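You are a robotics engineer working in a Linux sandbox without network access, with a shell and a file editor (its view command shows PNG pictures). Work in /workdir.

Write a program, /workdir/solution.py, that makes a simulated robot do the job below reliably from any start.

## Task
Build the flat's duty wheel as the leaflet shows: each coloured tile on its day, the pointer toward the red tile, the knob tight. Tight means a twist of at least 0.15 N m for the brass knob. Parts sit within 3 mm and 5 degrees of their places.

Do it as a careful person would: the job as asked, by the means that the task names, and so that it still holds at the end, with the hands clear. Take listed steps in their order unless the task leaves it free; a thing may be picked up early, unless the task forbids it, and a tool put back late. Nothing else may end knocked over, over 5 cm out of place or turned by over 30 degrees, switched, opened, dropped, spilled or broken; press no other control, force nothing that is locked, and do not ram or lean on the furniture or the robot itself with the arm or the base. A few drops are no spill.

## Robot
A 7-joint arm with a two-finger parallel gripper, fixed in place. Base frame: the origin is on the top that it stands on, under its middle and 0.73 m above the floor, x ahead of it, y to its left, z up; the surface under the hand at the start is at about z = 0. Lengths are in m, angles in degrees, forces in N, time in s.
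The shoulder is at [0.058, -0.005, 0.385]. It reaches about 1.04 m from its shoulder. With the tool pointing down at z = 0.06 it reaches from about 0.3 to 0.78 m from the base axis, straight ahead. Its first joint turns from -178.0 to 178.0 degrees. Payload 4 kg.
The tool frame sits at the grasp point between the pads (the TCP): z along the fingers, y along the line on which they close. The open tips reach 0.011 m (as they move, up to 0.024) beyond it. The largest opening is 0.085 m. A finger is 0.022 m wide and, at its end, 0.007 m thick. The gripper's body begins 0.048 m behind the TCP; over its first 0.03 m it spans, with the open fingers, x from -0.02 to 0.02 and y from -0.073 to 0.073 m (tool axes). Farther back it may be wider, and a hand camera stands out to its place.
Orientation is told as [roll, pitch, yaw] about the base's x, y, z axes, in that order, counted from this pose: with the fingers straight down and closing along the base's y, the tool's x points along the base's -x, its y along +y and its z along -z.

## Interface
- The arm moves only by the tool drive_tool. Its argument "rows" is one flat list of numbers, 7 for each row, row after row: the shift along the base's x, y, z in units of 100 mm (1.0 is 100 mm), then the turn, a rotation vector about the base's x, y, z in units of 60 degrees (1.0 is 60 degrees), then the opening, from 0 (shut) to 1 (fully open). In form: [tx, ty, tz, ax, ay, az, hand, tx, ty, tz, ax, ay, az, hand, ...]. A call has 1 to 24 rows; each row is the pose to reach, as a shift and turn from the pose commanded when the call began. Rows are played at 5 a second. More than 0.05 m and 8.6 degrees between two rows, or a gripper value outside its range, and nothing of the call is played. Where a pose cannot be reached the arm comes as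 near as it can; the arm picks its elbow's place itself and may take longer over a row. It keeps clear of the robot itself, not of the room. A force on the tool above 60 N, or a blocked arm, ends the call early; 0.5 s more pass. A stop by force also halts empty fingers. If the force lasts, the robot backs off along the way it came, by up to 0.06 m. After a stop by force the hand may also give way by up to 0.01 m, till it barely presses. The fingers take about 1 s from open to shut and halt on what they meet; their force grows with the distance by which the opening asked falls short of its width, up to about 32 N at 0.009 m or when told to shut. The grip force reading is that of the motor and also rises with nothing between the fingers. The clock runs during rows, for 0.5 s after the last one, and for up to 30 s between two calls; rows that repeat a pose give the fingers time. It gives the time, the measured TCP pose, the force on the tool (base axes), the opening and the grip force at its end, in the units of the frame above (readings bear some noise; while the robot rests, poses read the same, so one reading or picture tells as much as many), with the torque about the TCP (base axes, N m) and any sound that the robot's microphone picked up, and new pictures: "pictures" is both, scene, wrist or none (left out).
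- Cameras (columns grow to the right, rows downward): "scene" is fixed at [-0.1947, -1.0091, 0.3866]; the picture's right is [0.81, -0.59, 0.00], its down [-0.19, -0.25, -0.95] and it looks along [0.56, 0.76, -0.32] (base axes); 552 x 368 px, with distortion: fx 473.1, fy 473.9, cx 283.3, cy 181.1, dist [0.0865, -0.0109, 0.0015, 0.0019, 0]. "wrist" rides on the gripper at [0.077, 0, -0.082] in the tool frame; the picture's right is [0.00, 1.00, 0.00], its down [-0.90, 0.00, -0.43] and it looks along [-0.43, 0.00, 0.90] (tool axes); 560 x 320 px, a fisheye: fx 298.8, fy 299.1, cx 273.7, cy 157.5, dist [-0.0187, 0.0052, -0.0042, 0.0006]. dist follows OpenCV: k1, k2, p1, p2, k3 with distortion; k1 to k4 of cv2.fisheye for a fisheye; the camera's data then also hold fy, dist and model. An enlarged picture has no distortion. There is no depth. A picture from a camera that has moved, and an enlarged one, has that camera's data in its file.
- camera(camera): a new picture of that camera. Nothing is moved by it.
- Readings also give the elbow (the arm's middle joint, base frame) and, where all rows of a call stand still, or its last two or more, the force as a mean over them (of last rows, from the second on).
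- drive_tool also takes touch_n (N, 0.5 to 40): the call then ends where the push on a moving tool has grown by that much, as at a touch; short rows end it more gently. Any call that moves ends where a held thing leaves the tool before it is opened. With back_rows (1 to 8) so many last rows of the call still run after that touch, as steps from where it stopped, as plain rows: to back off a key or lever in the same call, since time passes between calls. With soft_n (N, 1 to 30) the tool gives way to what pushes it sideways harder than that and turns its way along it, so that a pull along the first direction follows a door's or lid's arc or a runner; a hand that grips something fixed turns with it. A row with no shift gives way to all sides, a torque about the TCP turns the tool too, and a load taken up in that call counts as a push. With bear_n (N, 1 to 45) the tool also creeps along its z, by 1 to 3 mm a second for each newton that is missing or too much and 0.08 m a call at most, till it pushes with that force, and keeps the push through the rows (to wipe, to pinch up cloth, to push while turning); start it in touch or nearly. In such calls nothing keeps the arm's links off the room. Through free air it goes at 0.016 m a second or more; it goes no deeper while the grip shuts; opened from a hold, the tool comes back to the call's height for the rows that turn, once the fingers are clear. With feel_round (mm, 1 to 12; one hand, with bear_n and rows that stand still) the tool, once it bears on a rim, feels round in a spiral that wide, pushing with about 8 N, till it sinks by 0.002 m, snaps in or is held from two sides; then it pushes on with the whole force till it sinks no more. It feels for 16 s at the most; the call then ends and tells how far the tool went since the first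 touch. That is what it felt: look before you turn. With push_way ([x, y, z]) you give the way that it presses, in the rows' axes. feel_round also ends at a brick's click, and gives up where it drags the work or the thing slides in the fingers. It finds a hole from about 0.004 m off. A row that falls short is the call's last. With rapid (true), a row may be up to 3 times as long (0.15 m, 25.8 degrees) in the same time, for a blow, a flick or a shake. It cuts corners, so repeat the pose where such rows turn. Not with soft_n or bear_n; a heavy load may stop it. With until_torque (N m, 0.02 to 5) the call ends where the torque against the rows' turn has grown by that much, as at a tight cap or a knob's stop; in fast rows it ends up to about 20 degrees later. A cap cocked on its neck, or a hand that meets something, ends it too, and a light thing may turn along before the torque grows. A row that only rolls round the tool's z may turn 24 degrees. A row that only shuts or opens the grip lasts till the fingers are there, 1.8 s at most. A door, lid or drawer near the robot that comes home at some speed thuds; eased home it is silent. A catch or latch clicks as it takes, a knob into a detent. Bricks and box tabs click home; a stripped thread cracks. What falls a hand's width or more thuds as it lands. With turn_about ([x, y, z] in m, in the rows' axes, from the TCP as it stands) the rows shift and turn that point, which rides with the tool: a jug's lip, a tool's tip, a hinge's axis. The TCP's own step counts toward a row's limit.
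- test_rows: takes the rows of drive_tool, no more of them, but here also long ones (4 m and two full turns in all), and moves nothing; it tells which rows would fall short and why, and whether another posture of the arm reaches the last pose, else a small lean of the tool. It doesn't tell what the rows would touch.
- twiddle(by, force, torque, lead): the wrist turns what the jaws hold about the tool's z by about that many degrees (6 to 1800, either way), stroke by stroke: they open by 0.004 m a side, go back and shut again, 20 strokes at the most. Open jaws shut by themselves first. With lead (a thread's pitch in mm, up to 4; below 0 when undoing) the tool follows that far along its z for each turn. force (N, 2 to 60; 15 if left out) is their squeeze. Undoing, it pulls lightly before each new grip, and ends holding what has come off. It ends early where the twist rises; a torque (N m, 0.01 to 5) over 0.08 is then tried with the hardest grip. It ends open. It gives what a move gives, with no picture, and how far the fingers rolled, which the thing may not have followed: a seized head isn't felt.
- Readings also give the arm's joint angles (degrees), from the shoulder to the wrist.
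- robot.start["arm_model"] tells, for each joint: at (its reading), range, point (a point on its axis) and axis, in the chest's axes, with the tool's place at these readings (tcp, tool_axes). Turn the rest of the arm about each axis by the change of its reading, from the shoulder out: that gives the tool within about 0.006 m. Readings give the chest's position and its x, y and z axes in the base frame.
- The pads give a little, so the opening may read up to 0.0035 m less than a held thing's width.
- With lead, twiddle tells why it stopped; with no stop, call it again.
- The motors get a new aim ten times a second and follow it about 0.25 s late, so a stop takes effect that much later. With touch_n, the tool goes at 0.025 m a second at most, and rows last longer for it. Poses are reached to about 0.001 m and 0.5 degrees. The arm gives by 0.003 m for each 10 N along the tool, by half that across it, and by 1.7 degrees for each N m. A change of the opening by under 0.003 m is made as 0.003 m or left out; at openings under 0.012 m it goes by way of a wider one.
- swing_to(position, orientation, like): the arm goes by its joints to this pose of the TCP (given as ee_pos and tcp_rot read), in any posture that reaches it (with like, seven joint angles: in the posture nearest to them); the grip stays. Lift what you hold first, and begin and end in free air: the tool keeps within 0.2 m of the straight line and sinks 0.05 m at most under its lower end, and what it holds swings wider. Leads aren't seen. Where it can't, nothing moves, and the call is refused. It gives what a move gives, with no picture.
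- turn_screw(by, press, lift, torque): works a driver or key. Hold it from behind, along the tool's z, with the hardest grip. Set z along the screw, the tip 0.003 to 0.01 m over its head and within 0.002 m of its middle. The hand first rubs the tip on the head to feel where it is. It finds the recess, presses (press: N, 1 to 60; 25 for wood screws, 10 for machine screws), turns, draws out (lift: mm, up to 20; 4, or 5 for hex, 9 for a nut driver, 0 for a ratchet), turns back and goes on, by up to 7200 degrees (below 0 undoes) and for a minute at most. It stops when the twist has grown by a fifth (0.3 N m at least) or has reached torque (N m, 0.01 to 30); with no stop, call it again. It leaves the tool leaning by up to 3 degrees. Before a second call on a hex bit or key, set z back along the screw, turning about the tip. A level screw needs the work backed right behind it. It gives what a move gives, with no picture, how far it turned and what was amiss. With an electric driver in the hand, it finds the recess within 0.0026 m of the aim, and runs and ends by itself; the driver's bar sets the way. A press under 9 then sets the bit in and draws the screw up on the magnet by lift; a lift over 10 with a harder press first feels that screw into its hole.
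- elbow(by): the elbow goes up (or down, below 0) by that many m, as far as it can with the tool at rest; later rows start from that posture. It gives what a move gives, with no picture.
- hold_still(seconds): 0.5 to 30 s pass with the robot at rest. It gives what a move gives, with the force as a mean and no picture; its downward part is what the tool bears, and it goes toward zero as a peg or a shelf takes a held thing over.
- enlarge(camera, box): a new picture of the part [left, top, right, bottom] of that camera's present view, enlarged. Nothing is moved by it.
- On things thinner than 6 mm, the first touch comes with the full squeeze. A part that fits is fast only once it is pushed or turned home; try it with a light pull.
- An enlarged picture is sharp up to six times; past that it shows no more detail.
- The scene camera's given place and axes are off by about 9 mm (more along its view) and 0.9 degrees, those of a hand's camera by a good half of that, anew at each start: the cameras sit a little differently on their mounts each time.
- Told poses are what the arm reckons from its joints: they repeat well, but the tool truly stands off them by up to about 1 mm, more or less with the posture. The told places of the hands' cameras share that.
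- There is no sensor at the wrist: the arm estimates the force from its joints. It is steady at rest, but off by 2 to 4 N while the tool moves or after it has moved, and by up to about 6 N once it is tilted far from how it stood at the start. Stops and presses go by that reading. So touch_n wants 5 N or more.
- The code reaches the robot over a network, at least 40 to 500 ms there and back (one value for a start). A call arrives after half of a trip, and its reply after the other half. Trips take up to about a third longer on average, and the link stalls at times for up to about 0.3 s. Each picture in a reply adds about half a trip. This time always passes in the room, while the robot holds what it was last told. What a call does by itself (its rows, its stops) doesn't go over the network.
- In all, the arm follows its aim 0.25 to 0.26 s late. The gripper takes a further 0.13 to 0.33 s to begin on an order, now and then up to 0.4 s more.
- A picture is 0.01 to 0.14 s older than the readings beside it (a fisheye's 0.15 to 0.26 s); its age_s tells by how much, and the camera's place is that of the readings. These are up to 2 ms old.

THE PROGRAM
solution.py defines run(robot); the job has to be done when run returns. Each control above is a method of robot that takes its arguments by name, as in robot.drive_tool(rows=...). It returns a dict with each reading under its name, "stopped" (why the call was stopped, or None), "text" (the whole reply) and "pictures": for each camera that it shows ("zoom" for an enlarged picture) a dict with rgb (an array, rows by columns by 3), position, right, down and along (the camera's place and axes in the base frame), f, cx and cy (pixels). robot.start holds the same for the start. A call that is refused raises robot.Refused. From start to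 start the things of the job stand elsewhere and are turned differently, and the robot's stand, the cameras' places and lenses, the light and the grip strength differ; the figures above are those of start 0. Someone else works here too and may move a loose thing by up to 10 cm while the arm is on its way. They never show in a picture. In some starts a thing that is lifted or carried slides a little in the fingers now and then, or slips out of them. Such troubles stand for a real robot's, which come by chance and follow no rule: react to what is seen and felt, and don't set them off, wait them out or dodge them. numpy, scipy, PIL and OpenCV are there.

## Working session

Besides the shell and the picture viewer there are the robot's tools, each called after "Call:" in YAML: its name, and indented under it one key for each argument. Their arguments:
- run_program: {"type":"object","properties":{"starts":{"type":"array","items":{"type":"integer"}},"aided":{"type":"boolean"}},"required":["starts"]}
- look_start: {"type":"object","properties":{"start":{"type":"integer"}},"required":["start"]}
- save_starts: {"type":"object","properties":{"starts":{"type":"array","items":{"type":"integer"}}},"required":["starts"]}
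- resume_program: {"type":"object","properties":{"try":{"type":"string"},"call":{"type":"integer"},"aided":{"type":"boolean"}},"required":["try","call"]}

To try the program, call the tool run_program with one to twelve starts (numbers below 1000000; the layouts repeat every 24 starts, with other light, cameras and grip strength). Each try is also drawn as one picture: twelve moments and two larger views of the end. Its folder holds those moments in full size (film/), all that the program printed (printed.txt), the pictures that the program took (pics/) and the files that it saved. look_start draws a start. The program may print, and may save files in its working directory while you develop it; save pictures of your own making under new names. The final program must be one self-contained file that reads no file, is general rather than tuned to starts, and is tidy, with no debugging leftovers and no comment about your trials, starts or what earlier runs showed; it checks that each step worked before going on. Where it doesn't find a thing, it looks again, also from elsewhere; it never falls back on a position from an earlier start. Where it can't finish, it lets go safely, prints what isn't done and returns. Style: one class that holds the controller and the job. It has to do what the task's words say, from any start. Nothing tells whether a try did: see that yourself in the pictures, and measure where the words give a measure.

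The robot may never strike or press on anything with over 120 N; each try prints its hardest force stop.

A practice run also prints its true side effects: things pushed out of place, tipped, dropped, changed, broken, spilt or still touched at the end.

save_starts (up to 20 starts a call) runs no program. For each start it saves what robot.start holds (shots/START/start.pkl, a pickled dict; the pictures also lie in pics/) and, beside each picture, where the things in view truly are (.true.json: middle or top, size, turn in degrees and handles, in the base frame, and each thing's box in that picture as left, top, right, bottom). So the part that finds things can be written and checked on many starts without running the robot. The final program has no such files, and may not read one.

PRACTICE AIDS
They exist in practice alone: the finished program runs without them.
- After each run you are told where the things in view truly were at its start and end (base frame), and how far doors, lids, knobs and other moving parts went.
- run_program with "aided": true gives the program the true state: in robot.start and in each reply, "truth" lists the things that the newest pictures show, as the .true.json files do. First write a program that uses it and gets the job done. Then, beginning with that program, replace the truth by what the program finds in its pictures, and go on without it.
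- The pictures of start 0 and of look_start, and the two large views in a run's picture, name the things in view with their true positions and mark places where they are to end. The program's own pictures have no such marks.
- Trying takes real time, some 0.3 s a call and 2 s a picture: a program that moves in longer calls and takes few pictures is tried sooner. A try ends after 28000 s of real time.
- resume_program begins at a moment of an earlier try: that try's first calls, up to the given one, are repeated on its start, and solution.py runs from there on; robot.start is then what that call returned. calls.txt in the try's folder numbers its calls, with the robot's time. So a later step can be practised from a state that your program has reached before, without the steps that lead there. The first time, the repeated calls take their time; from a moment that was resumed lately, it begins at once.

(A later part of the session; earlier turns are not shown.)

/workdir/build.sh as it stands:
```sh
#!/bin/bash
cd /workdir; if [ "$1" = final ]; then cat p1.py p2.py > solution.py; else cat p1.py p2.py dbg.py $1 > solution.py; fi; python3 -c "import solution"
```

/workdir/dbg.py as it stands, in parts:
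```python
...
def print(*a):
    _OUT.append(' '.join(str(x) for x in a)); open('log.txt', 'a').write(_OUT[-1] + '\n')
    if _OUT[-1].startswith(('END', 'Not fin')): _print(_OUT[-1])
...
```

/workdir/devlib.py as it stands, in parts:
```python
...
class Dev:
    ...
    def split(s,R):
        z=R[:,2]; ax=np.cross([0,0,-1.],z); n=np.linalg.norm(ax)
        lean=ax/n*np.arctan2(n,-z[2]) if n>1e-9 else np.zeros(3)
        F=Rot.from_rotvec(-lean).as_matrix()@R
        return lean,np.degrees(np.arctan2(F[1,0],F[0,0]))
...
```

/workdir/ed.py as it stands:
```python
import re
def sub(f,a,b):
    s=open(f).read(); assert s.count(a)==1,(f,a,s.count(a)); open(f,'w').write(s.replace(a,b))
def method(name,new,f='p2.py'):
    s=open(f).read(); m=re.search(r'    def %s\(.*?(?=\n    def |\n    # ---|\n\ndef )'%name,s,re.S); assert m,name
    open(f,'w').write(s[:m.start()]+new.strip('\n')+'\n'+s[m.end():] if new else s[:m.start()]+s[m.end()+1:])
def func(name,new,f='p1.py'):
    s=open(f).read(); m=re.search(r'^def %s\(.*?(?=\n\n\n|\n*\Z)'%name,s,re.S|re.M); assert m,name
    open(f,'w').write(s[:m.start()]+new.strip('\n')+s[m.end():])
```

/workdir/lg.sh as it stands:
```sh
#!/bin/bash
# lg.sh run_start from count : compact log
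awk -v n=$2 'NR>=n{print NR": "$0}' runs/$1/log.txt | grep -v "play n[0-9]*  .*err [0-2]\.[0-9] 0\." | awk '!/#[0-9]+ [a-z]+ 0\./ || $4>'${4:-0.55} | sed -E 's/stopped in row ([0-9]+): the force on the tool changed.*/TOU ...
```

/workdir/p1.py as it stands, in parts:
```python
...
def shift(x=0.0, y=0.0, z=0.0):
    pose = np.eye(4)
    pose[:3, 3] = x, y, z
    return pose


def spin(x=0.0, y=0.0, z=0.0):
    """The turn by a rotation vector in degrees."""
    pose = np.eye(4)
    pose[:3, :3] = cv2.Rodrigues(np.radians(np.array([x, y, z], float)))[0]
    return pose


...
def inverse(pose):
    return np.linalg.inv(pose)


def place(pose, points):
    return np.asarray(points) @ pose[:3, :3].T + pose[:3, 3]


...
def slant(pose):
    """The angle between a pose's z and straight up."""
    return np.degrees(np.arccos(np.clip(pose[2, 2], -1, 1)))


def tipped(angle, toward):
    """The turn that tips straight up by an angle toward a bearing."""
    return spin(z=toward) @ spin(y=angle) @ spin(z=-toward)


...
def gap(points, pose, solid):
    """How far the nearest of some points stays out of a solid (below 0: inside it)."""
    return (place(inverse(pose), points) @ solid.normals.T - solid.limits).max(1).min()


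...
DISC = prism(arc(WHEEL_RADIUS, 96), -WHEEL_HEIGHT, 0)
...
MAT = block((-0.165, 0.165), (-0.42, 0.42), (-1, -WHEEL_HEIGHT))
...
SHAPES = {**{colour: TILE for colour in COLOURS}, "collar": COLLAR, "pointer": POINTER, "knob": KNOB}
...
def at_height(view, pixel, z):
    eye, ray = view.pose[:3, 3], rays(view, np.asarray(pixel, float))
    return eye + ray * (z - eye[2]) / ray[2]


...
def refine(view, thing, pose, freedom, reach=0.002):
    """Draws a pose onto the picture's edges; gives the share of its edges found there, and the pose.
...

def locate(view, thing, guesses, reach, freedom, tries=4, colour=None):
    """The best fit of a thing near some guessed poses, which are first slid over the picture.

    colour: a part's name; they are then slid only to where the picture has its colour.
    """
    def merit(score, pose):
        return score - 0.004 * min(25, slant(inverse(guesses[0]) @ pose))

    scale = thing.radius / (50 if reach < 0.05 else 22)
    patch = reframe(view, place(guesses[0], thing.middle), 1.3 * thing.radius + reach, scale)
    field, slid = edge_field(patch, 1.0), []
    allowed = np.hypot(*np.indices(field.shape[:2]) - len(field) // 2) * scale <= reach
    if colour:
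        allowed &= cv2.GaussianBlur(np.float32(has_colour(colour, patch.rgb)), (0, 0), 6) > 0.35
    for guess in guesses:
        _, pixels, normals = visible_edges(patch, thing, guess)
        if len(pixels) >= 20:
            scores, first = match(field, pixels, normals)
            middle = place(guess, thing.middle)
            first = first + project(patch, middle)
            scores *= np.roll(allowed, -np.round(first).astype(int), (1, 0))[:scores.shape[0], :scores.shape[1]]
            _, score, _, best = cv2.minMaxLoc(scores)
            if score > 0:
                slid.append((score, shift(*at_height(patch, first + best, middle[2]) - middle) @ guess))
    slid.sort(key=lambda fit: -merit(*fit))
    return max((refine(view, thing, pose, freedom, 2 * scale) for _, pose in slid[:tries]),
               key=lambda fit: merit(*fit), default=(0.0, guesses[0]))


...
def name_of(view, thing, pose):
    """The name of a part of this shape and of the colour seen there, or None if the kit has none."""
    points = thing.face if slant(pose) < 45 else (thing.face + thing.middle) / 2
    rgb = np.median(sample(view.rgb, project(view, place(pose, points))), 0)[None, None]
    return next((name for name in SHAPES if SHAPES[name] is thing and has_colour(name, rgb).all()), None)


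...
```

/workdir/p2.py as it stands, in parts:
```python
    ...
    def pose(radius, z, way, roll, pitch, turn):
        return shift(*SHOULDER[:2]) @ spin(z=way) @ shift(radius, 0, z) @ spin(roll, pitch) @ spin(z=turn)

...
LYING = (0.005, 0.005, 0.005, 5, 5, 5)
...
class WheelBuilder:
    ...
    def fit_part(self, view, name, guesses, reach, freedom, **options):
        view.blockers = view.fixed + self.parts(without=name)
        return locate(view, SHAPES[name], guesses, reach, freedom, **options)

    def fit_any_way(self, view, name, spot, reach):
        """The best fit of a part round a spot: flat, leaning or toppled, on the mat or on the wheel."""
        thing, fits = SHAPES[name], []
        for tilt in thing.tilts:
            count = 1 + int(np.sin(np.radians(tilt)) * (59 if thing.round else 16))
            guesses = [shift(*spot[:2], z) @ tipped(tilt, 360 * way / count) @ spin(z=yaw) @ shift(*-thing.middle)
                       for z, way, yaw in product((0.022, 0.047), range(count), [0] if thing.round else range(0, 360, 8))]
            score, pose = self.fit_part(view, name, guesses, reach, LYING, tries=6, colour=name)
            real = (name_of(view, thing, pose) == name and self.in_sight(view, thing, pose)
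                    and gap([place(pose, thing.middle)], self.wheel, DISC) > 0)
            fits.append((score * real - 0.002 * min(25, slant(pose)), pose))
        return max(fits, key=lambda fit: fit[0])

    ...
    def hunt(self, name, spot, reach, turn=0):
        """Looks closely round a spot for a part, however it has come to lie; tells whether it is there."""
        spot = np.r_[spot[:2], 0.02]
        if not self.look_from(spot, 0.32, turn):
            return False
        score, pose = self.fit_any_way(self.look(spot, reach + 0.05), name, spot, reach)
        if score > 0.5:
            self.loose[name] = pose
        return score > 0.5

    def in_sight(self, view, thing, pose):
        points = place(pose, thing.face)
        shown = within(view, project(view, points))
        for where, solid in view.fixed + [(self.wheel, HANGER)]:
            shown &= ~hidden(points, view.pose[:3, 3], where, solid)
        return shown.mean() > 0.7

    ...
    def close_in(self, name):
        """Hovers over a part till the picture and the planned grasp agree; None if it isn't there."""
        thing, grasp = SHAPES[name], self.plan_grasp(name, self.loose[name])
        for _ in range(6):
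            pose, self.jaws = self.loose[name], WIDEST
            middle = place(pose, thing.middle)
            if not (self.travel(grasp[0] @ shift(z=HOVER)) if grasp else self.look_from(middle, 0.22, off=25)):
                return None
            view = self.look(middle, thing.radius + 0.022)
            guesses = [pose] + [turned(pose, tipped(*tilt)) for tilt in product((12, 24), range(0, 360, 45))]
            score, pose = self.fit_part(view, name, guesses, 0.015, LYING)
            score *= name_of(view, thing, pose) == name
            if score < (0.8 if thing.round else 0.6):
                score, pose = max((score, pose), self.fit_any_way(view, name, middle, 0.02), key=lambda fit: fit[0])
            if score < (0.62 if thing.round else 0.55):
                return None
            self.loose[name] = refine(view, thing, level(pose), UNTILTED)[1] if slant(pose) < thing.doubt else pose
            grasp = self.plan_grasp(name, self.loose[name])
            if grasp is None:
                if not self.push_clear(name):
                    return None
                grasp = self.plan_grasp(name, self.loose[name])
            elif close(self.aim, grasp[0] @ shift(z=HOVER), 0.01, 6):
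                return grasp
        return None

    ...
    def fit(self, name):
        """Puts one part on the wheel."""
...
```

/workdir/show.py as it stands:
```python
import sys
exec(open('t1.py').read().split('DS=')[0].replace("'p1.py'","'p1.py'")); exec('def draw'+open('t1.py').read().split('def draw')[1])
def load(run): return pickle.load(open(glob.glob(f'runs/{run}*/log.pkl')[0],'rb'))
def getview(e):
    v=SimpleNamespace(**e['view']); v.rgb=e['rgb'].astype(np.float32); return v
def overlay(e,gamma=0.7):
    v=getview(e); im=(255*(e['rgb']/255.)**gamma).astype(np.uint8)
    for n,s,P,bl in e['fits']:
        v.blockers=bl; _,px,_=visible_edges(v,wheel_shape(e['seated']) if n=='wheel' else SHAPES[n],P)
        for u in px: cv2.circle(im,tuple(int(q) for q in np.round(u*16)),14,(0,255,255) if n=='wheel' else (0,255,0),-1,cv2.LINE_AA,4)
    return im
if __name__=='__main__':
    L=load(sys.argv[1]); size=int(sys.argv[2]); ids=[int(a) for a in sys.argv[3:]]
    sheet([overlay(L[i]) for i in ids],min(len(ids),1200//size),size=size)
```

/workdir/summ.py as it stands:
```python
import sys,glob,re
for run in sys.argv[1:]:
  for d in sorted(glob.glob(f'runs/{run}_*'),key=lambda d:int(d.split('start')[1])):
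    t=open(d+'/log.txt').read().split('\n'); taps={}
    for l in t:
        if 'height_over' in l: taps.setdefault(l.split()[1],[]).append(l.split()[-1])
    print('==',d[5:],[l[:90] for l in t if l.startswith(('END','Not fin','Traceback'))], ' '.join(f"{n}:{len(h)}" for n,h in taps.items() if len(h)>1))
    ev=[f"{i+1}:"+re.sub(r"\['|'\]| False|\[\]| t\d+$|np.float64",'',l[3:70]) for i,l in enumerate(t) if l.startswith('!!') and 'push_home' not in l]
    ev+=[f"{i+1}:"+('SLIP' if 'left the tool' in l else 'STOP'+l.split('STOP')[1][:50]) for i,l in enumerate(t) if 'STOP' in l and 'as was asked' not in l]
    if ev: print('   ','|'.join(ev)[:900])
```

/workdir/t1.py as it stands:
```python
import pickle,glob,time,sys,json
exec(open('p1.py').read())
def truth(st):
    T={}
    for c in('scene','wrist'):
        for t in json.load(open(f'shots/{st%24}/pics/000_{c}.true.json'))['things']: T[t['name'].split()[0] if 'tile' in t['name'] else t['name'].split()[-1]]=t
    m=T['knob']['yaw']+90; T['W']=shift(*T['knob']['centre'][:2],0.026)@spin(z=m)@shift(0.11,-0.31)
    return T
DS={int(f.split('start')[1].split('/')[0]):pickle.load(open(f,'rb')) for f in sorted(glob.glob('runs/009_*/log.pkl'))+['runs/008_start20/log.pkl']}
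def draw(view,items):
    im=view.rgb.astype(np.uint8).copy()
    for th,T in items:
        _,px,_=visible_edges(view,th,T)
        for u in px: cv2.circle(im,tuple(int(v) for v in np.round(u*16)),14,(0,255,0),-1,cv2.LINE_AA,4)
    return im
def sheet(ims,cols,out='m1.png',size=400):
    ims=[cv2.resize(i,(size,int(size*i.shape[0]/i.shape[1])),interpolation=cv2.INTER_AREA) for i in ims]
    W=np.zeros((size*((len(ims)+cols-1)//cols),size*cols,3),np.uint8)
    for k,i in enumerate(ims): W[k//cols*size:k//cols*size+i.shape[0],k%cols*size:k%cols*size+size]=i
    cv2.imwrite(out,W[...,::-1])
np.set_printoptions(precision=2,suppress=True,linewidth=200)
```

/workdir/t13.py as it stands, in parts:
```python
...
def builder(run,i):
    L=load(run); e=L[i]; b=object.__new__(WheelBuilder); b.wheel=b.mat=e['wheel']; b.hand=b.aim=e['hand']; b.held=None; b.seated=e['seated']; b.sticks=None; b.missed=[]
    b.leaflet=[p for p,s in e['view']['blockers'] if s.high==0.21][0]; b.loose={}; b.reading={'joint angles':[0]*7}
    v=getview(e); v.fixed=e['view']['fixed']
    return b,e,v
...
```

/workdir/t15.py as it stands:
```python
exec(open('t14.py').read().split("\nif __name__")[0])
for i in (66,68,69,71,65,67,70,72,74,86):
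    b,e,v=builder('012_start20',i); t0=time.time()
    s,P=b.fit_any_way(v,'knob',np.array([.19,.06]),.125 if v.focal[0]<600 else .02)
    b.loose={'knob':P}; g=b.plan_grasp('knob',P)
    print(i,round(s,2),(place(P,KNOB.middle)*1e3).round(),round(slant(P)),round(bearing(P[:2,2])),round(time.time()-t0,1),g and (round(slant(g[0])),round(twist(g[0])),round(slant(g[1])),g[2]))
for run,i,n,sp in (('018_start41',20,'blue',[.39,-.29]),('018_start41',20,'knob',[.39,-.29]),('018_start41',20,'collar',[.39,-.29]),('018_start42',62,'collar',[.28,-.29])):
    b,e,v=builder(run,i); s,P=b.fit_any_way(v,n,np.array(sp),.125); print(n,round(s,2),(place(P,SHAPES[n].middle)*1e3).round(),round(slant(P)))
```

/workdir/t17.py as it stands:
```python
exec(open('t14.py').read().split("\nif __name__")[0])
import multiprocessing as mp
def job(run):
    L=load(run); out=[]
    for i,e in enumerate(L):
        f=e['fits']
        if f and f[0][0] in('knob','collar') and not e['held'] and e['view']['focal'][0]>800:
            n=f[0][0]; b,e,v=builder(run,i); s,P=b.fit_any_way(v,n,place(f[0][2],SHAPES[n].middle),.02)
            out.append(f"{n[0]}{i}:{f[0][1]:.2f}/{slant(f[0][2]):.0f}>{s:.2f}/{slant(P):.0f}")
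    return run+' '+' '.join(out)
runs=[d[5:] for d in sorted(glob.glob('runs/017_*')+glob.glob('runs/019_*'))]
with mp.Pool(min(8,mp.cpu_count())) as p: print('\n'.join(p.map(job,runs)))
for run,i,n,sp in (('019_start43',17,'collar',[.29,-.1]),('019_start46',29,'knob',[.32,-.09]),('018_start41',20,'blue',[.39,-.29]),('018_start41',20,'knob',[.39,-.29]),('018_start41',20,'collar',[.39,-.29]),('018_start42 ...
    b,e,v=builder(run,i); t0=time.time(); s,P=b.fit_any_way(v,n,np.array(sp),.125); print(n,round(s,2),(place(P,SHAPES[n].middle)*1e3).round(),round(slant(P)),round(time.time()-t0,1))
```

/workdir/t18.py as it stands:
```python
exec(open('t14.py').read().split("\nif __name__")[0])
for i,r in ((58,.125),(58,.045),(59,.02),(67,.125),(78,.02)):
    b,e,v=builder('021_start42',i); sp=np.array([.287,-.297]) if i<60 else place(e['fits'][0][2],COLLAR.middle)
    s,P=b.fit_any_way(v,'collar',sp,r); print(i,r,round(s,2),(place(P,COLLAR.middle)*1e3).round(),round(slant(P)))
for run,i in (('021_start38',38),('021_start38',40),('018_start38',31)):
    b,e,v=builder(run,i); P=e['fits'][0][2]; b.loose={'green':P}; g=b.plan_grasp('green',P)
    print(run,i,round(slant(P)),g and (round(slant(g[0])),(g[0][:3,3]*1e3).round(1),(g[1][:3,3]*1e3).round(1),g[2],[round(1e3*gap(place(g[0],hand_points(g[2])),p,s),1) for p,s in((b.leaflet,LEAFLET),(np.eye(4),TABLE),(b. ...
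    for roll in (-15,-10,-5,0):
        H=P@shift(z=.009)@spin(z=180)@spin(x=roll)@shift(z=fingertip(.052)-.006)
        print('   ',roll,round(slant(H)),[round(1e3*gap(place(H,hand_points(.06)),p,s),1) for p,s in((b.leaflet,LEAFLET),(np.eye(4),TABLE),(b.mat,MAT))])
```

```bash
cd /workdir; python3 - <<'E'
from ed import *
sub('p1.py','''def locate(view, thing, guesses, reach, freedom, tries=4, colour=None):
    """The best fit of a thing near some guessed poses, which are first slid over the picture.

    colour: a part's name; they are then slid only to where the picture has its colour.
    """
    def merit(score, pose):
        return score - 0.004 * min(25, slant(inverse(guesses[0]) @ pose))
''','''def locate(view, thing, guesses, reach, freedom, tries=4, bias=0.004, colour=None):
    """The best fit of a thing near some guessed poses, which are first slid over the picture.

    bias: what each degree of tilt from the first guess costs a fit.
    colour: a part's name; the guesses are then slid only to where the picture has its colour.
    """
    def merit(score, pose):
        return score - bias * min(25, slant(inverse(guesses[0]) @ pose))
''')
sub('p2.py','LYING, tries=6, colour=name)','LYING, tries=6, bias=0, colour=name)')
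E
python3 t18.py | head -5; OMP_NUM_THREADS=1 timeout 560 python3 t17.py | tail -12; python3 t15.py | head -10
```

```text
58 0.125 0.37 [ 284. -311.   49.] 48
58 0.045 0.63 [ 247. -305.   46.] 78
59 0.02 0.36 [ 286. -304.   42.] 90
67 0.125 0.75 [ 120. -121.   47.] 84
78 0.02 0.23 [ 211. -654.   25.] 54
017_start37 c36:0.93/0>0.93/0 c37:0.15/3>0.50/90 c39:0.94/0>0.94/0 k47:0.85/1>0.85/1 k48:0.90/0>0.89/0
017_start38 
017_start39 c37:0.88/0>0.91/0 c38:0.87/0>0.89/0 k45:0.80/1>0.81/1 k46:0.91/1>0.91/1
019_start43 c16:0.93/0>0.93/0 c18:0.56/84>0.23/6
019_start45 c16:0.93/0>0.93/0 c18:0.94/0>0.94/0 k25:0.82/1>0.83/1 k26:0.88/0>0.84/1 k28:0.45/7>0.81/90 k29:0.79/88>0.73/88 k30:0.88/1>0.88/1
019_start46 c17:0.91/0>0.92/0 c18:0.91/0>0.90/0 c20:0.86/28>0.81/28 k27:0.81/1>0.80/1 k28:0.92/1>0.91/1 k30:0.67/1>0.77/179 k31:0.73/2>0.76/179 k34:0.36/6>0.19/177 k36:0.76/41>0.71/41 k37:0.84/45>0.79/45
collar 0.76 [275. -83.  21.] 40 4.3
knob 0.92 [336. -94.  18.] 15 4.6
blue 0.72 [ 405. -259.   27.] 30 4.2
knob 0.47 [ 396. -294.   26.] 33 4.5
collar 0.37 [ 398. -307.   39.] 67 4.2
collar 0.94 [ 279. -282.   50.] 0 4.3
66 0.54 [204.  54.  38.] 36 2 4.9 (36, -4, 0, 0.048)
68 0.63 [199.  53.  33.] 66 153 5.1 (40, -31, 56, 0.048)
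69 0.73 [191.  53.  20.] 25 -25 4.7 (25, -37, 0, 0.048)
71 0.67 [191.  52.  20.] 24 -15 4.8 (24, -21, 0, 0.048)
65 0.75 [196.  50.  24.] 67 154 2.4 (28, -38, 64, 0.048)
67 0.75 [197.  50.  25.] 68 154 2.5 (28, -38, 64, 0.048)
70 0.74 [197.  51.  25.] 66 153 2.4 (27, -39, 60, 0.048)
72 0.69 [197.  52.  26.] 65 153 2.4 (27, -39, 60, 0.048)
74 0.74 [197.  50.  25.] 68 154 2.5 (28, -38, 64, 0.048)
86 0.75 [197.  50.  24.] 67 154 2.5 (27, -38, 64, 0.048)
```

```bash
cd /workdir; python3 - <<'E'
from ed import *
sub('p1.py','''                slid.append((score, shift(*at_height(patch, first + best, middle[2]) - middle) @ guess))
    slid.sort(key=lambda fit: -merit(*fit))
    return max((refine(view, thing, pose, freedom, 2 * scale) for _, pose in slid[:tries]),
               key=lambda fit: merit(*fit), default=(0.0, guesses[0]))
''','''                pose = shift(*at_height(patch, first + best, middle[2]) - middle) @ guess
                slid.append((merit(score, pose), first + best, pose))
    if not slid:
        return 0.0, guesses[0]
    merits, spots, poses = map(np.array, zip(*slid))
    # Each better guess at the same spot costs a little, so that other spots get their try too.
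    rivals = ((np.linalg.norm(spots[:, None] - spots, axis=2) < 12) & (merits[:, None] < merits)).sum(1)
    return max((refine(view, thing, pose, freedom, 2 * scale) for pose in poses[np.argsort(0.03 * rivals - merits)[:tries]]),
               key=lambda fit: merit(*fit))
''')
sub('p2.py','''        thing, fits = SHAPES[name], []
        for tilt in thing.tilts:''','''        thing, eye, fits = SHAPES[name], view.pose[:3, 3], []
        middles = [eye + (spot - eye) * (eye[2] - z) / (eye[2] - spot[2]) for z in (0.022, 0.047)]
        for tilt in thing.tilts:''')
sub('p2.py','''            guesses = [shift(*spot[:2], z) @ tipped(tilt, 360 * way / count) @ spin(z=yaw) @ shift(*-thing.middle)
                       for z, way, yaw in product((0.022, 0.047), range(count), [0] if thing.round else range(0, 360, 8))]
''','''            guesses = [shift(*middle) @ tipped(tilt, 360 * way / count) @ spin(z=yaw) @ shift(*-thing.middle)
                       for middle, way, yaw in product(middles, range(count), [0] if thing.round else range(0, 360, 8))]
''')
sub('p2.py','LYING, tries=6, bias=0','LYING, tries=8, bias=0')
sub('p2.py','spot = np.r_[spot[:2], 0.02]','spot = np.r_[spot[:2], 0.03]')
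sub('t18.py',"sp=np.array([.287,-.297]) if","sp=np.array([.287,-.297,.03 if i==58 else .05]) if")
sub('t17.py',"np.array(sp),.125","np.r_[sp,.03],.125")
sub('t15.py',"np.array([.19,.06])","np.array([.19,.06,.03])")
E
python3 t18.py | head -5; OMP_NUM_THREADS=1 timeout 560 python3 t17.py | tail -21 | cut -c1-150; python3 t15.py | head -4
```

```text
58 0.125 0.4 [ 227. -271.   56.] 75
58 0.045 0.73 [ 284. -312.   41.] 93
59 0.02 0.7 [ 285. -312.   46.] 90
67 0.125 0.7 [113. -95.  21.] 52
78 0.02 0.51 [ 217. -658.   26.] 47
017_start25 c44:0.92/0>0.92/0 k50:0.82/1>0.83/1 k51:0.24/13>0.84/1 k53:0.82/1>0.82/1 k54:0.91/1>0.90/1
017_start26 c41:0.95/0>0.95/1 c42:0.91/0>0.92/0 k50:0.80/1>0.82/1 k51:0.92/1>0.92/1
017_start27 c36:0.94/13>0.92/13 c37:0.93/13>0.91/13 k50:0.80/1>0.83/1 k51:0.91/1>0.91/1 k52:0.15/5>0.19/67 k54:0.89/1>0.90/1 k55:0.18/5>0.00/0 k57:0.8
017_start29 c44:0.93/1>0.93/1 c45:0.91/0>0.92/0 k60:0.63/1>0.81/1 k61:0.91/1>0.91/1
017_start30 c37:0.83/16>0.90/17 c38:0.94/17>0.91/17 k46:0.56/2>0.81/1 k47:0.92/1>0.90/1 k51:0.91/0>0.91/0
017_start31 c40:0.91/22>0.87/23 c41:0.90/23>0.86/23 k49:0.60/0>0.78/1 k50:0.89/1>0.88/1
017_start32 c42:0.87/0>0.88/0 k49:0.82/1>0.83/1 k50:0.91/1>0.91/1
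017_start34 c39:0.92/0>0.93/0 k45:0.81/1>0.82/1 k46:0.84/1>0.83/1 k47:0.89/0>0.90/1
017_start36 c43:0.90/0>0.91/0 c44:0.90/0>0.91/0 k50:0.81/0>0.83/0 k51:0.93/1>0.92/1
017_start37 c36:0.93/0>0.93/0 c37:0.15/3>0.34/37 c39:0.94/0>0.94/0 k47:0.85/1>0.85/1 k48:0.90/0>0.90/0
017_start38 
017_start39 c37:0.88/0>0.90/0 c38:0.87/0>0.89/0 k45:0.80/1>0.82/1 k46:0.91/1>0.91/1
019_start43 c16:0.93/0>0.93/0 c18:0.56/84>-0.01/3
019_start45 c16:0.93/0>0.93/0 c18:0.94/0>0.94/0 k25:0.82/1>0.83/1 k26:0.88/0>0.85/1 k28:0.45/7>0.81/90 k29:0.79/88>0.74/88 k30:0.88/1>0.88/1
019_start46 c17:0.91/0>0.91/0 c18:0.91/0>0.92/0 c20:0.86/28>0.81/28 k27:0.81/1>0.81/1 k28:0.92/1>0.91/1 k30:0.67/1>0.78/179 k31:0.73/2>0.72/179 k34:0.
collar 0.77 [275. -83.  21.] 40 4.3
knob 0.92 [336. -94.  18.] 15 4.5
blue 0.72 [ 405. -259.   27.] 30 4.0
knob 0.43 [ 350. -281.   28.] 98 4.4
collar 0.24 [ 406. -334.   48.] 8 4.1
collar 0.94 [ 279. -282.   50.] 0 4.2
66 0.61 [126.  80.  24.] 51 -179 6.7 (57, 137, 108, 0.04)
68 0.66 [209.  57.  49.] 67 153 4.7 (41, -30, 52, 0.048)
69 0.73 [191.  52.  20.] 25 -25 4.6 (25, -22, 0, 0.048)
71 0.67 [191.  52.  20.] 24 -16 4.6 (24, -21, 0, 0.048)Traceback (most recent call last):
  File "/workdir/t15.py", line 8, in <module>
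    b,e,v=builder(run,i); s,P=b.fit_any_way(v,n,np.array(sp),.125); print(n,round(s,2),(place(P,SHAPES[n].middle)*1e3).round(),round(slant(P)))
                              ~~~~~~~~~~~~~^^^^^^^^^^^^^^^^^^^^^^^
  File "<string>", line 266, in fit_any_way
ValueError: operands could not be broadcast together with shapes (2,) (3,) 
```

```bash
cd /workdir; python3 - <<'E'
from ed import *
sub('p2.py','''    def fit_any_way(self, view, name, spot, reach):''','''    def fit_loose(self, view, name, guesses, reach, **options):
        """A fit of a part that lies about; it scores less where its colour or its place speaks against it."""
        thing = SHAPES[name]
        score, pose = self.fit_part(view, name, guesses, reach, LYING, **options)
        if (name_of(view, thing, pose) != name or not self.in_sight(view, thing, pose)
                or gap([place(pose, thing.middle)], self.wheel, DISC) < 0):
            return 0.0, pose
        return score - 0.1 * (gap(place(pose, thing.edges[:, :3]), self.mat, MAT) < -0.006), pose

    def fit_any_way(self, view, name, spot, reach):''')
sub('p2.py','''            score, pose = self.fit_part(view, name, guesses, reach, LYING, tries=8, bias=0, colour=name)
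            real = (name_of(view, thing, pose) == name and self.in_sight(view, thing, pose)
                    and gap([place(pose, thing.middle)], self.wheel, DISC) > 0)
            fits.append((score * real - 0.002 * min(25, slant(pose)), pose))
''','''            score, pose = self.fit_loose(view, name, guesses, reach, tries=8, bias=0, colour=name)
            fits.append((score - 0.002 * min(25, slant(pose)), pose))
''')
sub('p2.py','''            score, pose = self.fit_part(view, name, guesses, 0.015, LYING)
            score *= name_of(view, thing, pose) == name
''','''            score, pose = self.fit_loose(view, name, guesses, 0.015)
''')
E
cat > t19.py <<'E'
exec(open('t14.py').read().split("\nif __name__")[0])
import multiprocessing as mp
def job(run):
    L=load(run); out=[]
    for i,e in enumerate(L):
        f=e['fits']
        if len(f)>=1 and f[0][0]!='wheel' and not e['held'] and e['view']['focal'][0]>600 and f[0][1]>.55:
            n=f[0][0]; b,e,v=builder(run,i); s,P=b.fit_loose(v,n,[f[0][2]],.015); out.append(s)
            if s<f[0][1]-.06 or s<.65: print(run,i,n,round(f[0][1],2),round(s,2),(P[:3,3]*1e3).round(),name_of(v,SHAPES[n],P),b.in_sight(v,SHAPES[n],P))
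    return out
with mp.Pool(min(8,mp.cpu_count())) as p: R=np.concatenate(p.map(job,[d[5:] for d in sorted(glob.glob('runs/017_*')+glob.glob('runs/021_start40'))]))
print(len(R),np.percentile(R,[0,2,10,50]))
E
OMP_NUM_THREADS=1 timeout 500 python3 t19.py; ./build.sh; cp p1.py p1_v4d.py; cp p2.py p2_v4d.py
```

```text
017_start26 11 red 0.94 0.0 [ 286. -525.    9.] purple True
187 [0.   0.74 0.77 0.82]
```

Call:
run_program:
  starts: [62,48,67,69,70,71]
  aided: true

```text
start 62: the program ran to its end; ended at 566 s after 219 calls; force stops 0; side effects: none; picture: runs/022_start62/film.png
truly, at the start (base frame, m): red duty tile middle [0.441, -0.53, 0.016], turned -117.0 degrees; blue duty tile middle [0.285, 0.005, 0.016], turned -102.0 degrees; white duty tile middle [0.301, -0.696, 0.016], turned 82.0 degrees; green duty tile middle [0.464, -0.144, 0.015], turned -87.0 degrees; orange duty tile middle [0.373, 0.047, 0.016], turned 89.0 degrees; purple duty tile middle [0.285, -0.525, 0.016], turned -99.0 degrees; yellow duty tile middle [0.285, -0.125, 0.016], turned -87.0 degrees; wooden collar middle [0.185, -0.125, 0.017], turned -90.0 degrees; black pointer middle [0.195, -0.642, 0.023], turned -180.0 degrees; brass knob middle [0.185, -0.015, 0.021], turned -90.0 degrees; duty wheel base middle [0.309, -0.325, 0.037], turned -90.0 degrees; grey craft mat middle [0.295, -0.325, 0.009], turned -90.0 degrees
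truly, at the end (base frame, m): red duty tile middle [0.365, -0.325, 0.034], turned -90.0 degrees; blue duty tile middle [0.339, -0.379, 0.034], turned -141.0 degrees; white duty tile middle [0.279, -0.393, 0.034], turned 167.0 degrees; green duty tile middle [0.232, -0.355, 0.034], turned 116.0 degrees; orange duty tile middle [0.232, -0.295, 0.034], turned 64.0 degrees; purple duty tile middle [0.28, -0.257, 0.034], turned 13.0 degrees; yellow duty tile middle [0.339, -0.27, 0.034], turned -38.0 degrees; wooden collar middle [0.296, -0.325, 0.035], turned -101.0 degrees; black pointer middle [0.312, -0.325, 0.049], turned -89.0 degrees; brass knob middle [0.295, -0.325, 0.067], turned -134.0 degrees; duty wheel base middle [0.309, -0.325, 0.037], turned -90.0 degrees; grey craft mat middle [0.295, -0.325, 0.009], turned -90.0 degrees; duty wheel leaflet middle [0.63, -0.261, 0.133], turned -82.0 degrees
END t 565.8 seated 10

start 48: the program ran to its end; ended at 520 s after 196 calls; force stops 0; side effects: none; picture: runs/022_start48/film.png
truly, at the start (base frame, m): red duty tile middle [0.38, -0.525, 0.016], turned -82.0 degrees; blue duty tile middle [0.285, 0.005, 0.016], turned -102.0 degrees; white duty tile middle [0.321, -0.65, 0.016], turned -12.0 degrees; green duty tile middle [0.38, -0.125, 0.016], turned -76.0 degrees; orange duty tile middle [0.433, 0.019, 0.016], turned 123.0 degrees; purple duty tile middle [0.285, -0.525, 0.016], turned -99.0 degrees; yellow duty tile middle [0.285, -0.125, 0.016], turned -87.0 degrees; wooden collar middle [0.059, -0.312, 0.009], turned -150.0 degrees; black pointer middle [0.195, -0.642, 0.023], turned -180.0 degrees; brass knob middle [0.185, -0.015, 0.021], turned -90.0 degrees;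 duty wheel base middle [0.309, -0.325, 0.037], turned -90.0 degrees; grey craft mat middle [0.295, -0.325, 0.009], turned -90.0 degrees; duty wheel leaflet middle [0.604, -0.382, 0.133], turned -82.0 degrees
truly, at the end (base frame, m): red duty tile middle [0.366, -0.325, 0.034], turned -90.0 degrees; blue duty tile middle [0.339, -0.38, 0.034], turned -141.0 degrees; white duty tile middle [0.28, -0.393, 0.034], turned 167.0 degrees; green duty tile middle [0.233, -0.355, 0.034], turned 115.0 degrees; orange duty tile middle [0.233, -0.295, 0.034], turned 64.0 degrees; purple duty tile middle [0.28, -0.257, 0.034], turned 13.0 degrees; yellow duty tile middle [0.339, -0.271, 0.034], turned -39.0 degrees; wooden collar middle [0.296, -0.325, 0.035], turned -108.0 degrees; black pointer middle [0.312, -0.325, 0.049], turned -90.0 degrees; brass knob middle [0.296, -0.325, 0.067], turned -133.0 degrees; duty wheel base middle [0.309, -0.325, 0.037], turned -90.0 degrees; grey craft mat middle [0.295, -0.325, 0.009], turned -90.0 degrees; duty wheel leaflet middle [0.604, -0.382, 0.133], turned -82.0 degrees
END t 520.4 seated 10

start 67: the program ran to its end; ended at 581 s after 232 calls; force stops 0; side effects: none; picture: runs/022_start67/film.png
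truly, at the start (base frame, m): red duty tile middle [0.411, -0.527, 0.016], turned -101.0 degrees; blue duty tile middle [0.285, 0.005, 0.016], turned -102.0 degrees; white duty tile middle [0.265, -0.662, 0.016], turned 115.0 degrees; green duty tile middle [0.376, -0.108, 0.016], turned -70.0 degrees; orange duty tile middle [0.417, 0.078, 0.016], turned -44.0 degrees; purple duty tile middle [0.285, -0.525, 0.016], turned -99.0 degrees; yellow duty tile middle [0.285, -0.125, 0.016], turned -87.0 degrees; wooden collar middle [0.185, -0.125, 0.017], turned -90.0 degrees; black pointer middle [0.195, -0.642, 0.023], turned -180.0 degrees; brass knob middle [0.185, -0.015, 0.021], turned -90.0 degrees; duty wheel leaflet middle [0.607, -0.3, 0.133], turned -96.0 degrees; duty wheel base middle [0.309, -0.325, 0.037], turned -90.0 degrees; grey craft mat middle [0.295, -0.325, 0.009], turned -90.0 degrees
truly, at the end (base frame, m): red duty tile middle [0.365, -0.325, 0.034], turned -90.0 degrees; blue duty tile middle [0.338, -0.38, 0.034], turned -141.0 degrees; white duty tile middle [0.279, -0.393, 0.034], turned 167.0 degrees; green duty tile middle [0.231, -0.355, 0.034], turned 115.0 degrees; orange duty tile middle [0.232, -0.295, 0.034], turned 64.0 degrees; purple duty tile middle [0.279, -0.257, 0.034], turned 13.0 degrees; yellow duty tile middle [0.338, -0.271, 0.034], turned -39.0 degrees; wooden collar middle [0.295, -0.325, 0.035], turned -96.0 degrees; black pointer middle [0.311, -0.325, 0.049], turned -89.0 degrees; brass knob middle [0.295, -0.325, 0.067], turned -134.0 degrees; duty wheel base middle [0.308, -0.325, 0.037], turned -90.0 degrees; grey craft mat middle [0.295, -0.325, 0.009], turned -90.0 degrees; duty wheel leaflet middle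 [0.607, -0.3, 0.133], turned -96.0 degrees
END t 580.8 seated 10

start 69: the program ran to its end; ended at 76 s after 48 calls; force stops 0; side effects: none; picture: runs/022_start69/film.png
truly, at the start (base frame, m): red duty tile middle [0.436, -0.455, 0.016], turned -78.0 degrees; blue duty tile middle [0.285, 0.144, 0.016], turned -155.0 degrees; white duty tile middle [0.268, -0.595, 0.016], turned 124.0 degrees; green duty tile middle [0.427, -0.087, 0.016], turned -123.0 degrees; orange duty tile middle [0.435, 0.076, 0.016], turned -144.0 degrees; purple duty tile middle [0.285, -0.475, 0.016], turned -99.0 degrees; yellow duty tile middle [0.285, -0.075, 0.016], turned -87.0 degrees; wooden collar middle [0.105, -0.358, 0.009], turned 175.0 degrees; black pointer middle [0.195, -0.592, 0.023], turned -180.0 degrees; brass knob middle [0.185, 0.035, 0.021], turned -90.0 degrees; duty wheel base middle [0.309, -0.275, 0.037], turned -90.0 degrees; grey craft mat middle [0.295, -0.275, 0.009], turned -90.0 degrees; pizza box lid flap middle [0.3, -0.59, -0.13], turned to 0.0 degrees (shut 90.0, open 0.0); duty wheel leaflet middle [0.642, -0.209, 0.133], turned -89.0 degrees
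truly, at the end (base frame, m): red duty tile middle [0.436, -0.455, 0.016], turned -78.0 degrees; blue duty tile middle [0.285, 0.144, 0.016], turned -155.0 degrees; white duty tile middle [0.268, -0.595, 0.016], turned 124.0 degrees; green duty tile middle [0.427, -0.087, 0.016], turned -123.0 degrees; orange duty tile middle [0.435, 0.076, 0.016], turned -144.0 degrees; purple duty tile middle [0.285, -0.475, 0.016], turned -99.0 degrees; yellow duty tile middle [0.285, -0.075, 0.016], turned -87.0 degrees; wooden collar middle [0.105, -0.358, 0.009], turned 175.0 degrees; black pointer middle [0.195, -0.592, 0.023], turned -180.0 degrees; brass knob middle [0.185, 0.035, 0.021], turned -90.0 degrees; duty wheel base middle [0.309, -0.275, 0.037], turned -90.0 degrees; grey craft mat middle [0.295, -0.275, 0.009], turned -90.0 degrees; duty wheel leaflet middle [0.642, -0.209, 0.133], turned -89.0 degrees
truly, parts that move: pizza box lid flap turns from 90 (shut) to 0 (open) degrees: 0 at the start, 0 to 0 on the way, 0 at the end
Not finished: the views of the wheel do not agree. Still to do: red, blue, white, green, orange, purple, yellow, collar, pointer, knob
END t 75.8 seated 0

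start 70: the program ran to its end; ended at 500 s after 194 calls; force stops 0; side effects: none; picture: runs/022_start70/film.png
truly, at the start (base frame, m): red duty tile middle [0.422, -0.511, 0.016], turned 145.0 degrees; blue duty tile middle [0.307, -0.024, 0.016], turned 176.0 degrees; white duty tile middle [0.355, -0.625, 0.016], turned -130.0 degrees; green duty tile middle [0.46, -0.132, 0.016], turned 90.0 degrees; orange duty tile middle [0.379, 0.056, 0.016], turned 164.0 degrees; purple duty tile middle [0.307, -0.499, 0.016], turned -175.0 degrees; yellow duty tile middle [0.285, -0.125, 0.016], turned -87.0 degrees; wooden collar middle [0.11, -0.361, 0.009], turned -1.0 degrees; black pointer middle [0.195, -0.642, 0.023], turned -180.0 degrees; brass knob middle [0.185, -0.015, 0.021], turned -90.0 degrees; duty wheel base middle [0.309, -0.325, 0.037], turned -90.0 degrees; grey craft mat middle [0.295, -0.325, 0.009], turned -90.0 degrees
truly, at the end (base frame, m): red duty tile middle [0.365, -0.324, 0.034], turned -90.0 degrees; blue duty tile middle [0.339, -0.379, 0.034], turned -141.0 degrees; white duty tile middle [0.28, -0.393, 0.034], turned 167.0 degrees; green duty tile middle [0.232, -0.355, 0.034], turned 116.0 degrees; orange duty tile middle [0.232, -0.295, 0.034], turned 64.0 degrees; purple duty tile middle [0.28, -0.256, 0.034], turned 13.0 degrees; yellow duty tile middle [0.339, -0.27, 0.034], turned -39.0 degrees; wooden collar middle [0.295, -0.325, 0.035], turned -51.0 degrees; black pointer middle [0.312, -0.324, 0.049], turned -90.0 degrees; brass knob middle [0.295, -0.325, 0.067], turned -139.0 degrees; duty wheel base middle [0.309, -0.325, 0.037], turned -90.0 degrees; grey craft mat middle [0.295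, -0.325, 0.009], turned -90.0 degrees; duty wheel leaflet middle [0.616, -0.443, 0.133], turned -89.0 degrees
END t 500.2 seated 10

start 71: the program ran to its end; ended at 589 s after 226 calls; force stops 0; side effects: none; picture: runs/022_start71/film.png
truly, at the start (base frame, m): red duty tile middle [0.413, -0.493, 0.016], turned 129.0 degrees; blue duty tile middle [0.285, 0.022, 0.016], turned -165.0 degrees; white duty tile middle [0.276, -0.612, 0.016], turned -40.0 degrees; green duty tile middle [0.427, -0.07, 0.016], turned 155.0 degrees; orange duty tile middle [0.424, 0.055, 0.016], turned -65.0 degrees; purple duty tile middle [0.301, -0.473, 0.016], turned -21.0 degrees; yellow duty tile middle [0.285, -0.075, 0.016], turned -87.0 degrees; wooden collar middle [0.185, -0.075, 0.017], turned -90.0 degrees; black pointer middle [0.195, -0.592, 0.023], turned -180.0 degrees; brass knob middle [0.185, 0.035, 0.021], turned -90.0 degrees; duty wheel leaflet middle [0.628, -0.224, 0.133], turned -85.0 degrees; duty wheel base middle [0.309, -0.275, 0.037], turned -90.0 degrees; grey craft mat middle [0.295, -0.275, 0.009], turned -90.0 degrees
truly, at the end (base frame, m): red duty tile middle [0.366, -0.276, 0.034], turned -91.0 degrees; blue duty tile middle [0.34, -0.33, 0.034], turned -142.0 degrees; white duty tile middle [0.28, -0.343, 0.034], turned 167.0 degrees; green duty tile middle [0.233, -0.306, 0.034], turned 116.0 degrees; orange duty tile middle [0.233, -0.245, 0.034], turned 65.0 degrees; purple duty tile middle [0.281, -0.207, 0.034], turned 13.0 degrees; yellow duty tile middle [0.339, -0.221, 0.034], turned -39.0 degrees; wooden collar middle [0.295, -0.275, 0.035], turned -112.0 degrees; black pointer middle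 [0.313, -0.275, 0.049], turned -90.0 degrees; brass knob middle [0.296, -0.275, 0.067], turned -154.0 degrees; duty wheel base middle [0.309, -0.275, 0.037], turned -90.0 degrees; grey craft mat middle [0.295, -0.275, 0.009], turned -90.0 degrees; duty wheel leaflet middle [0.628, -0.224, 0.133], turned -85.0 degrees
END t 588.8 seated 10
```

```bash
cd /workdir; python3 summ.py 022 | cut -c1-330; grep -v play runs/022_start69/log.txt | cut -c1-110 | head -24; python3 show.py 022_start69 300 0 1 2 3 4 5 6 7
```

```text
== 022_start48 ['END t 520.4 seated 10'] 
    85:unwind [-63.5, 15.3, -1.8, 97.5, 0.3, 67.3, -0.2] [249.1 -352.1 359|83:STOP None|84:STOP None
== 022_start62 ['END t 565.8 seated 10'] pointer:2
    149:hunt orange|150:take orange
== 022_start67 ['END t 580.8 seated 10'] pointer:7
    67:take blue|187:take purple|59:SLIP
== 022_start69 ['Not finished: the views of the wheel do not agree. Still to do: red, blue, white, green, o', 'END t 75.8 seated 0'] 
== 022_start70 ['END t 500.2 seated 10'] 
== 022_start71 ['END t 588.8 seated 10'] collar:9
  #1 wheel 0.84 [301.6 -279.9 34.1 y-0.4 t0.7]
find_wheel [] None t7
  #2 wheel 0.88 [287.7 -278.0 34.2 y-0.3 t0.6]
  #3 wheel 0.46 [282.7 -280.3 28.3 y-0.4 t1.0]
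  #4 wheel 0.76 [299.8 -283.1 32.0 y-0.5 t0.7]
  #5 wheel 0.75 [303.7 -278.7 30.8 y-0.1 t0.7]
  #6 wheel 0.81 [298.6 -264.6 31.7 y-0.2 t0.9]
calibrate False [0. 0. 0.] [0. 0. 0.] [301.6 -279.9 34.1 y-0.4 t0.0]
  #8 wheel 0.84 [301.5 -280.1 33.9 y-0.3 t0.8]
find_wheel [] None t31
  #9 wheel 0.88 [287.6 -278.0 34.1 y-0.3 t0.6]
  #10 wheel 0.45 [282.8 -280.0 28.1 y-0.6 t1.0]
  #11 wheel 0.77 [299.9 -282.9 32.0 y-0.5 t0.7]
  #12 wheel 0.75 [304.0 -278.6 30.7 y-0.1 t0.7]
  #13 wheel 0.80 [298.8 -264.6 31.8 y-0.4 t0.9]
calibrate False [0. 0. 0.] [0. 0. 0.] [301.5 -280.1 33.9 y-0.3 t0.0]
  #15 wheel 0.84 [301.6 -279.6 34.0 y-0.4 t0.7]
find_wheel [] None t57
  #16 wheel 0.88 [288.1 -278.1 34.1 y-0.3 t0.5]
  #17 wheel 0.44 [282.7 -280.2 27.9 y-0.0 t1.1]
  #18 wheel 0.77 [299.9 -282.9 32.0 y-0.4 t0.7]
  #19 wheel 0.75 [304.1 -278.6 30.9 y-0.1 t0.7]
  #20 wheel 0.81 [298.7 -265.0 31.9 y-0.3 t0.9]
calibrate False [0. 0. 0.] [0. 0. 0.] [301.6 -279.6 34.0 y-0.4 t0.0]
```

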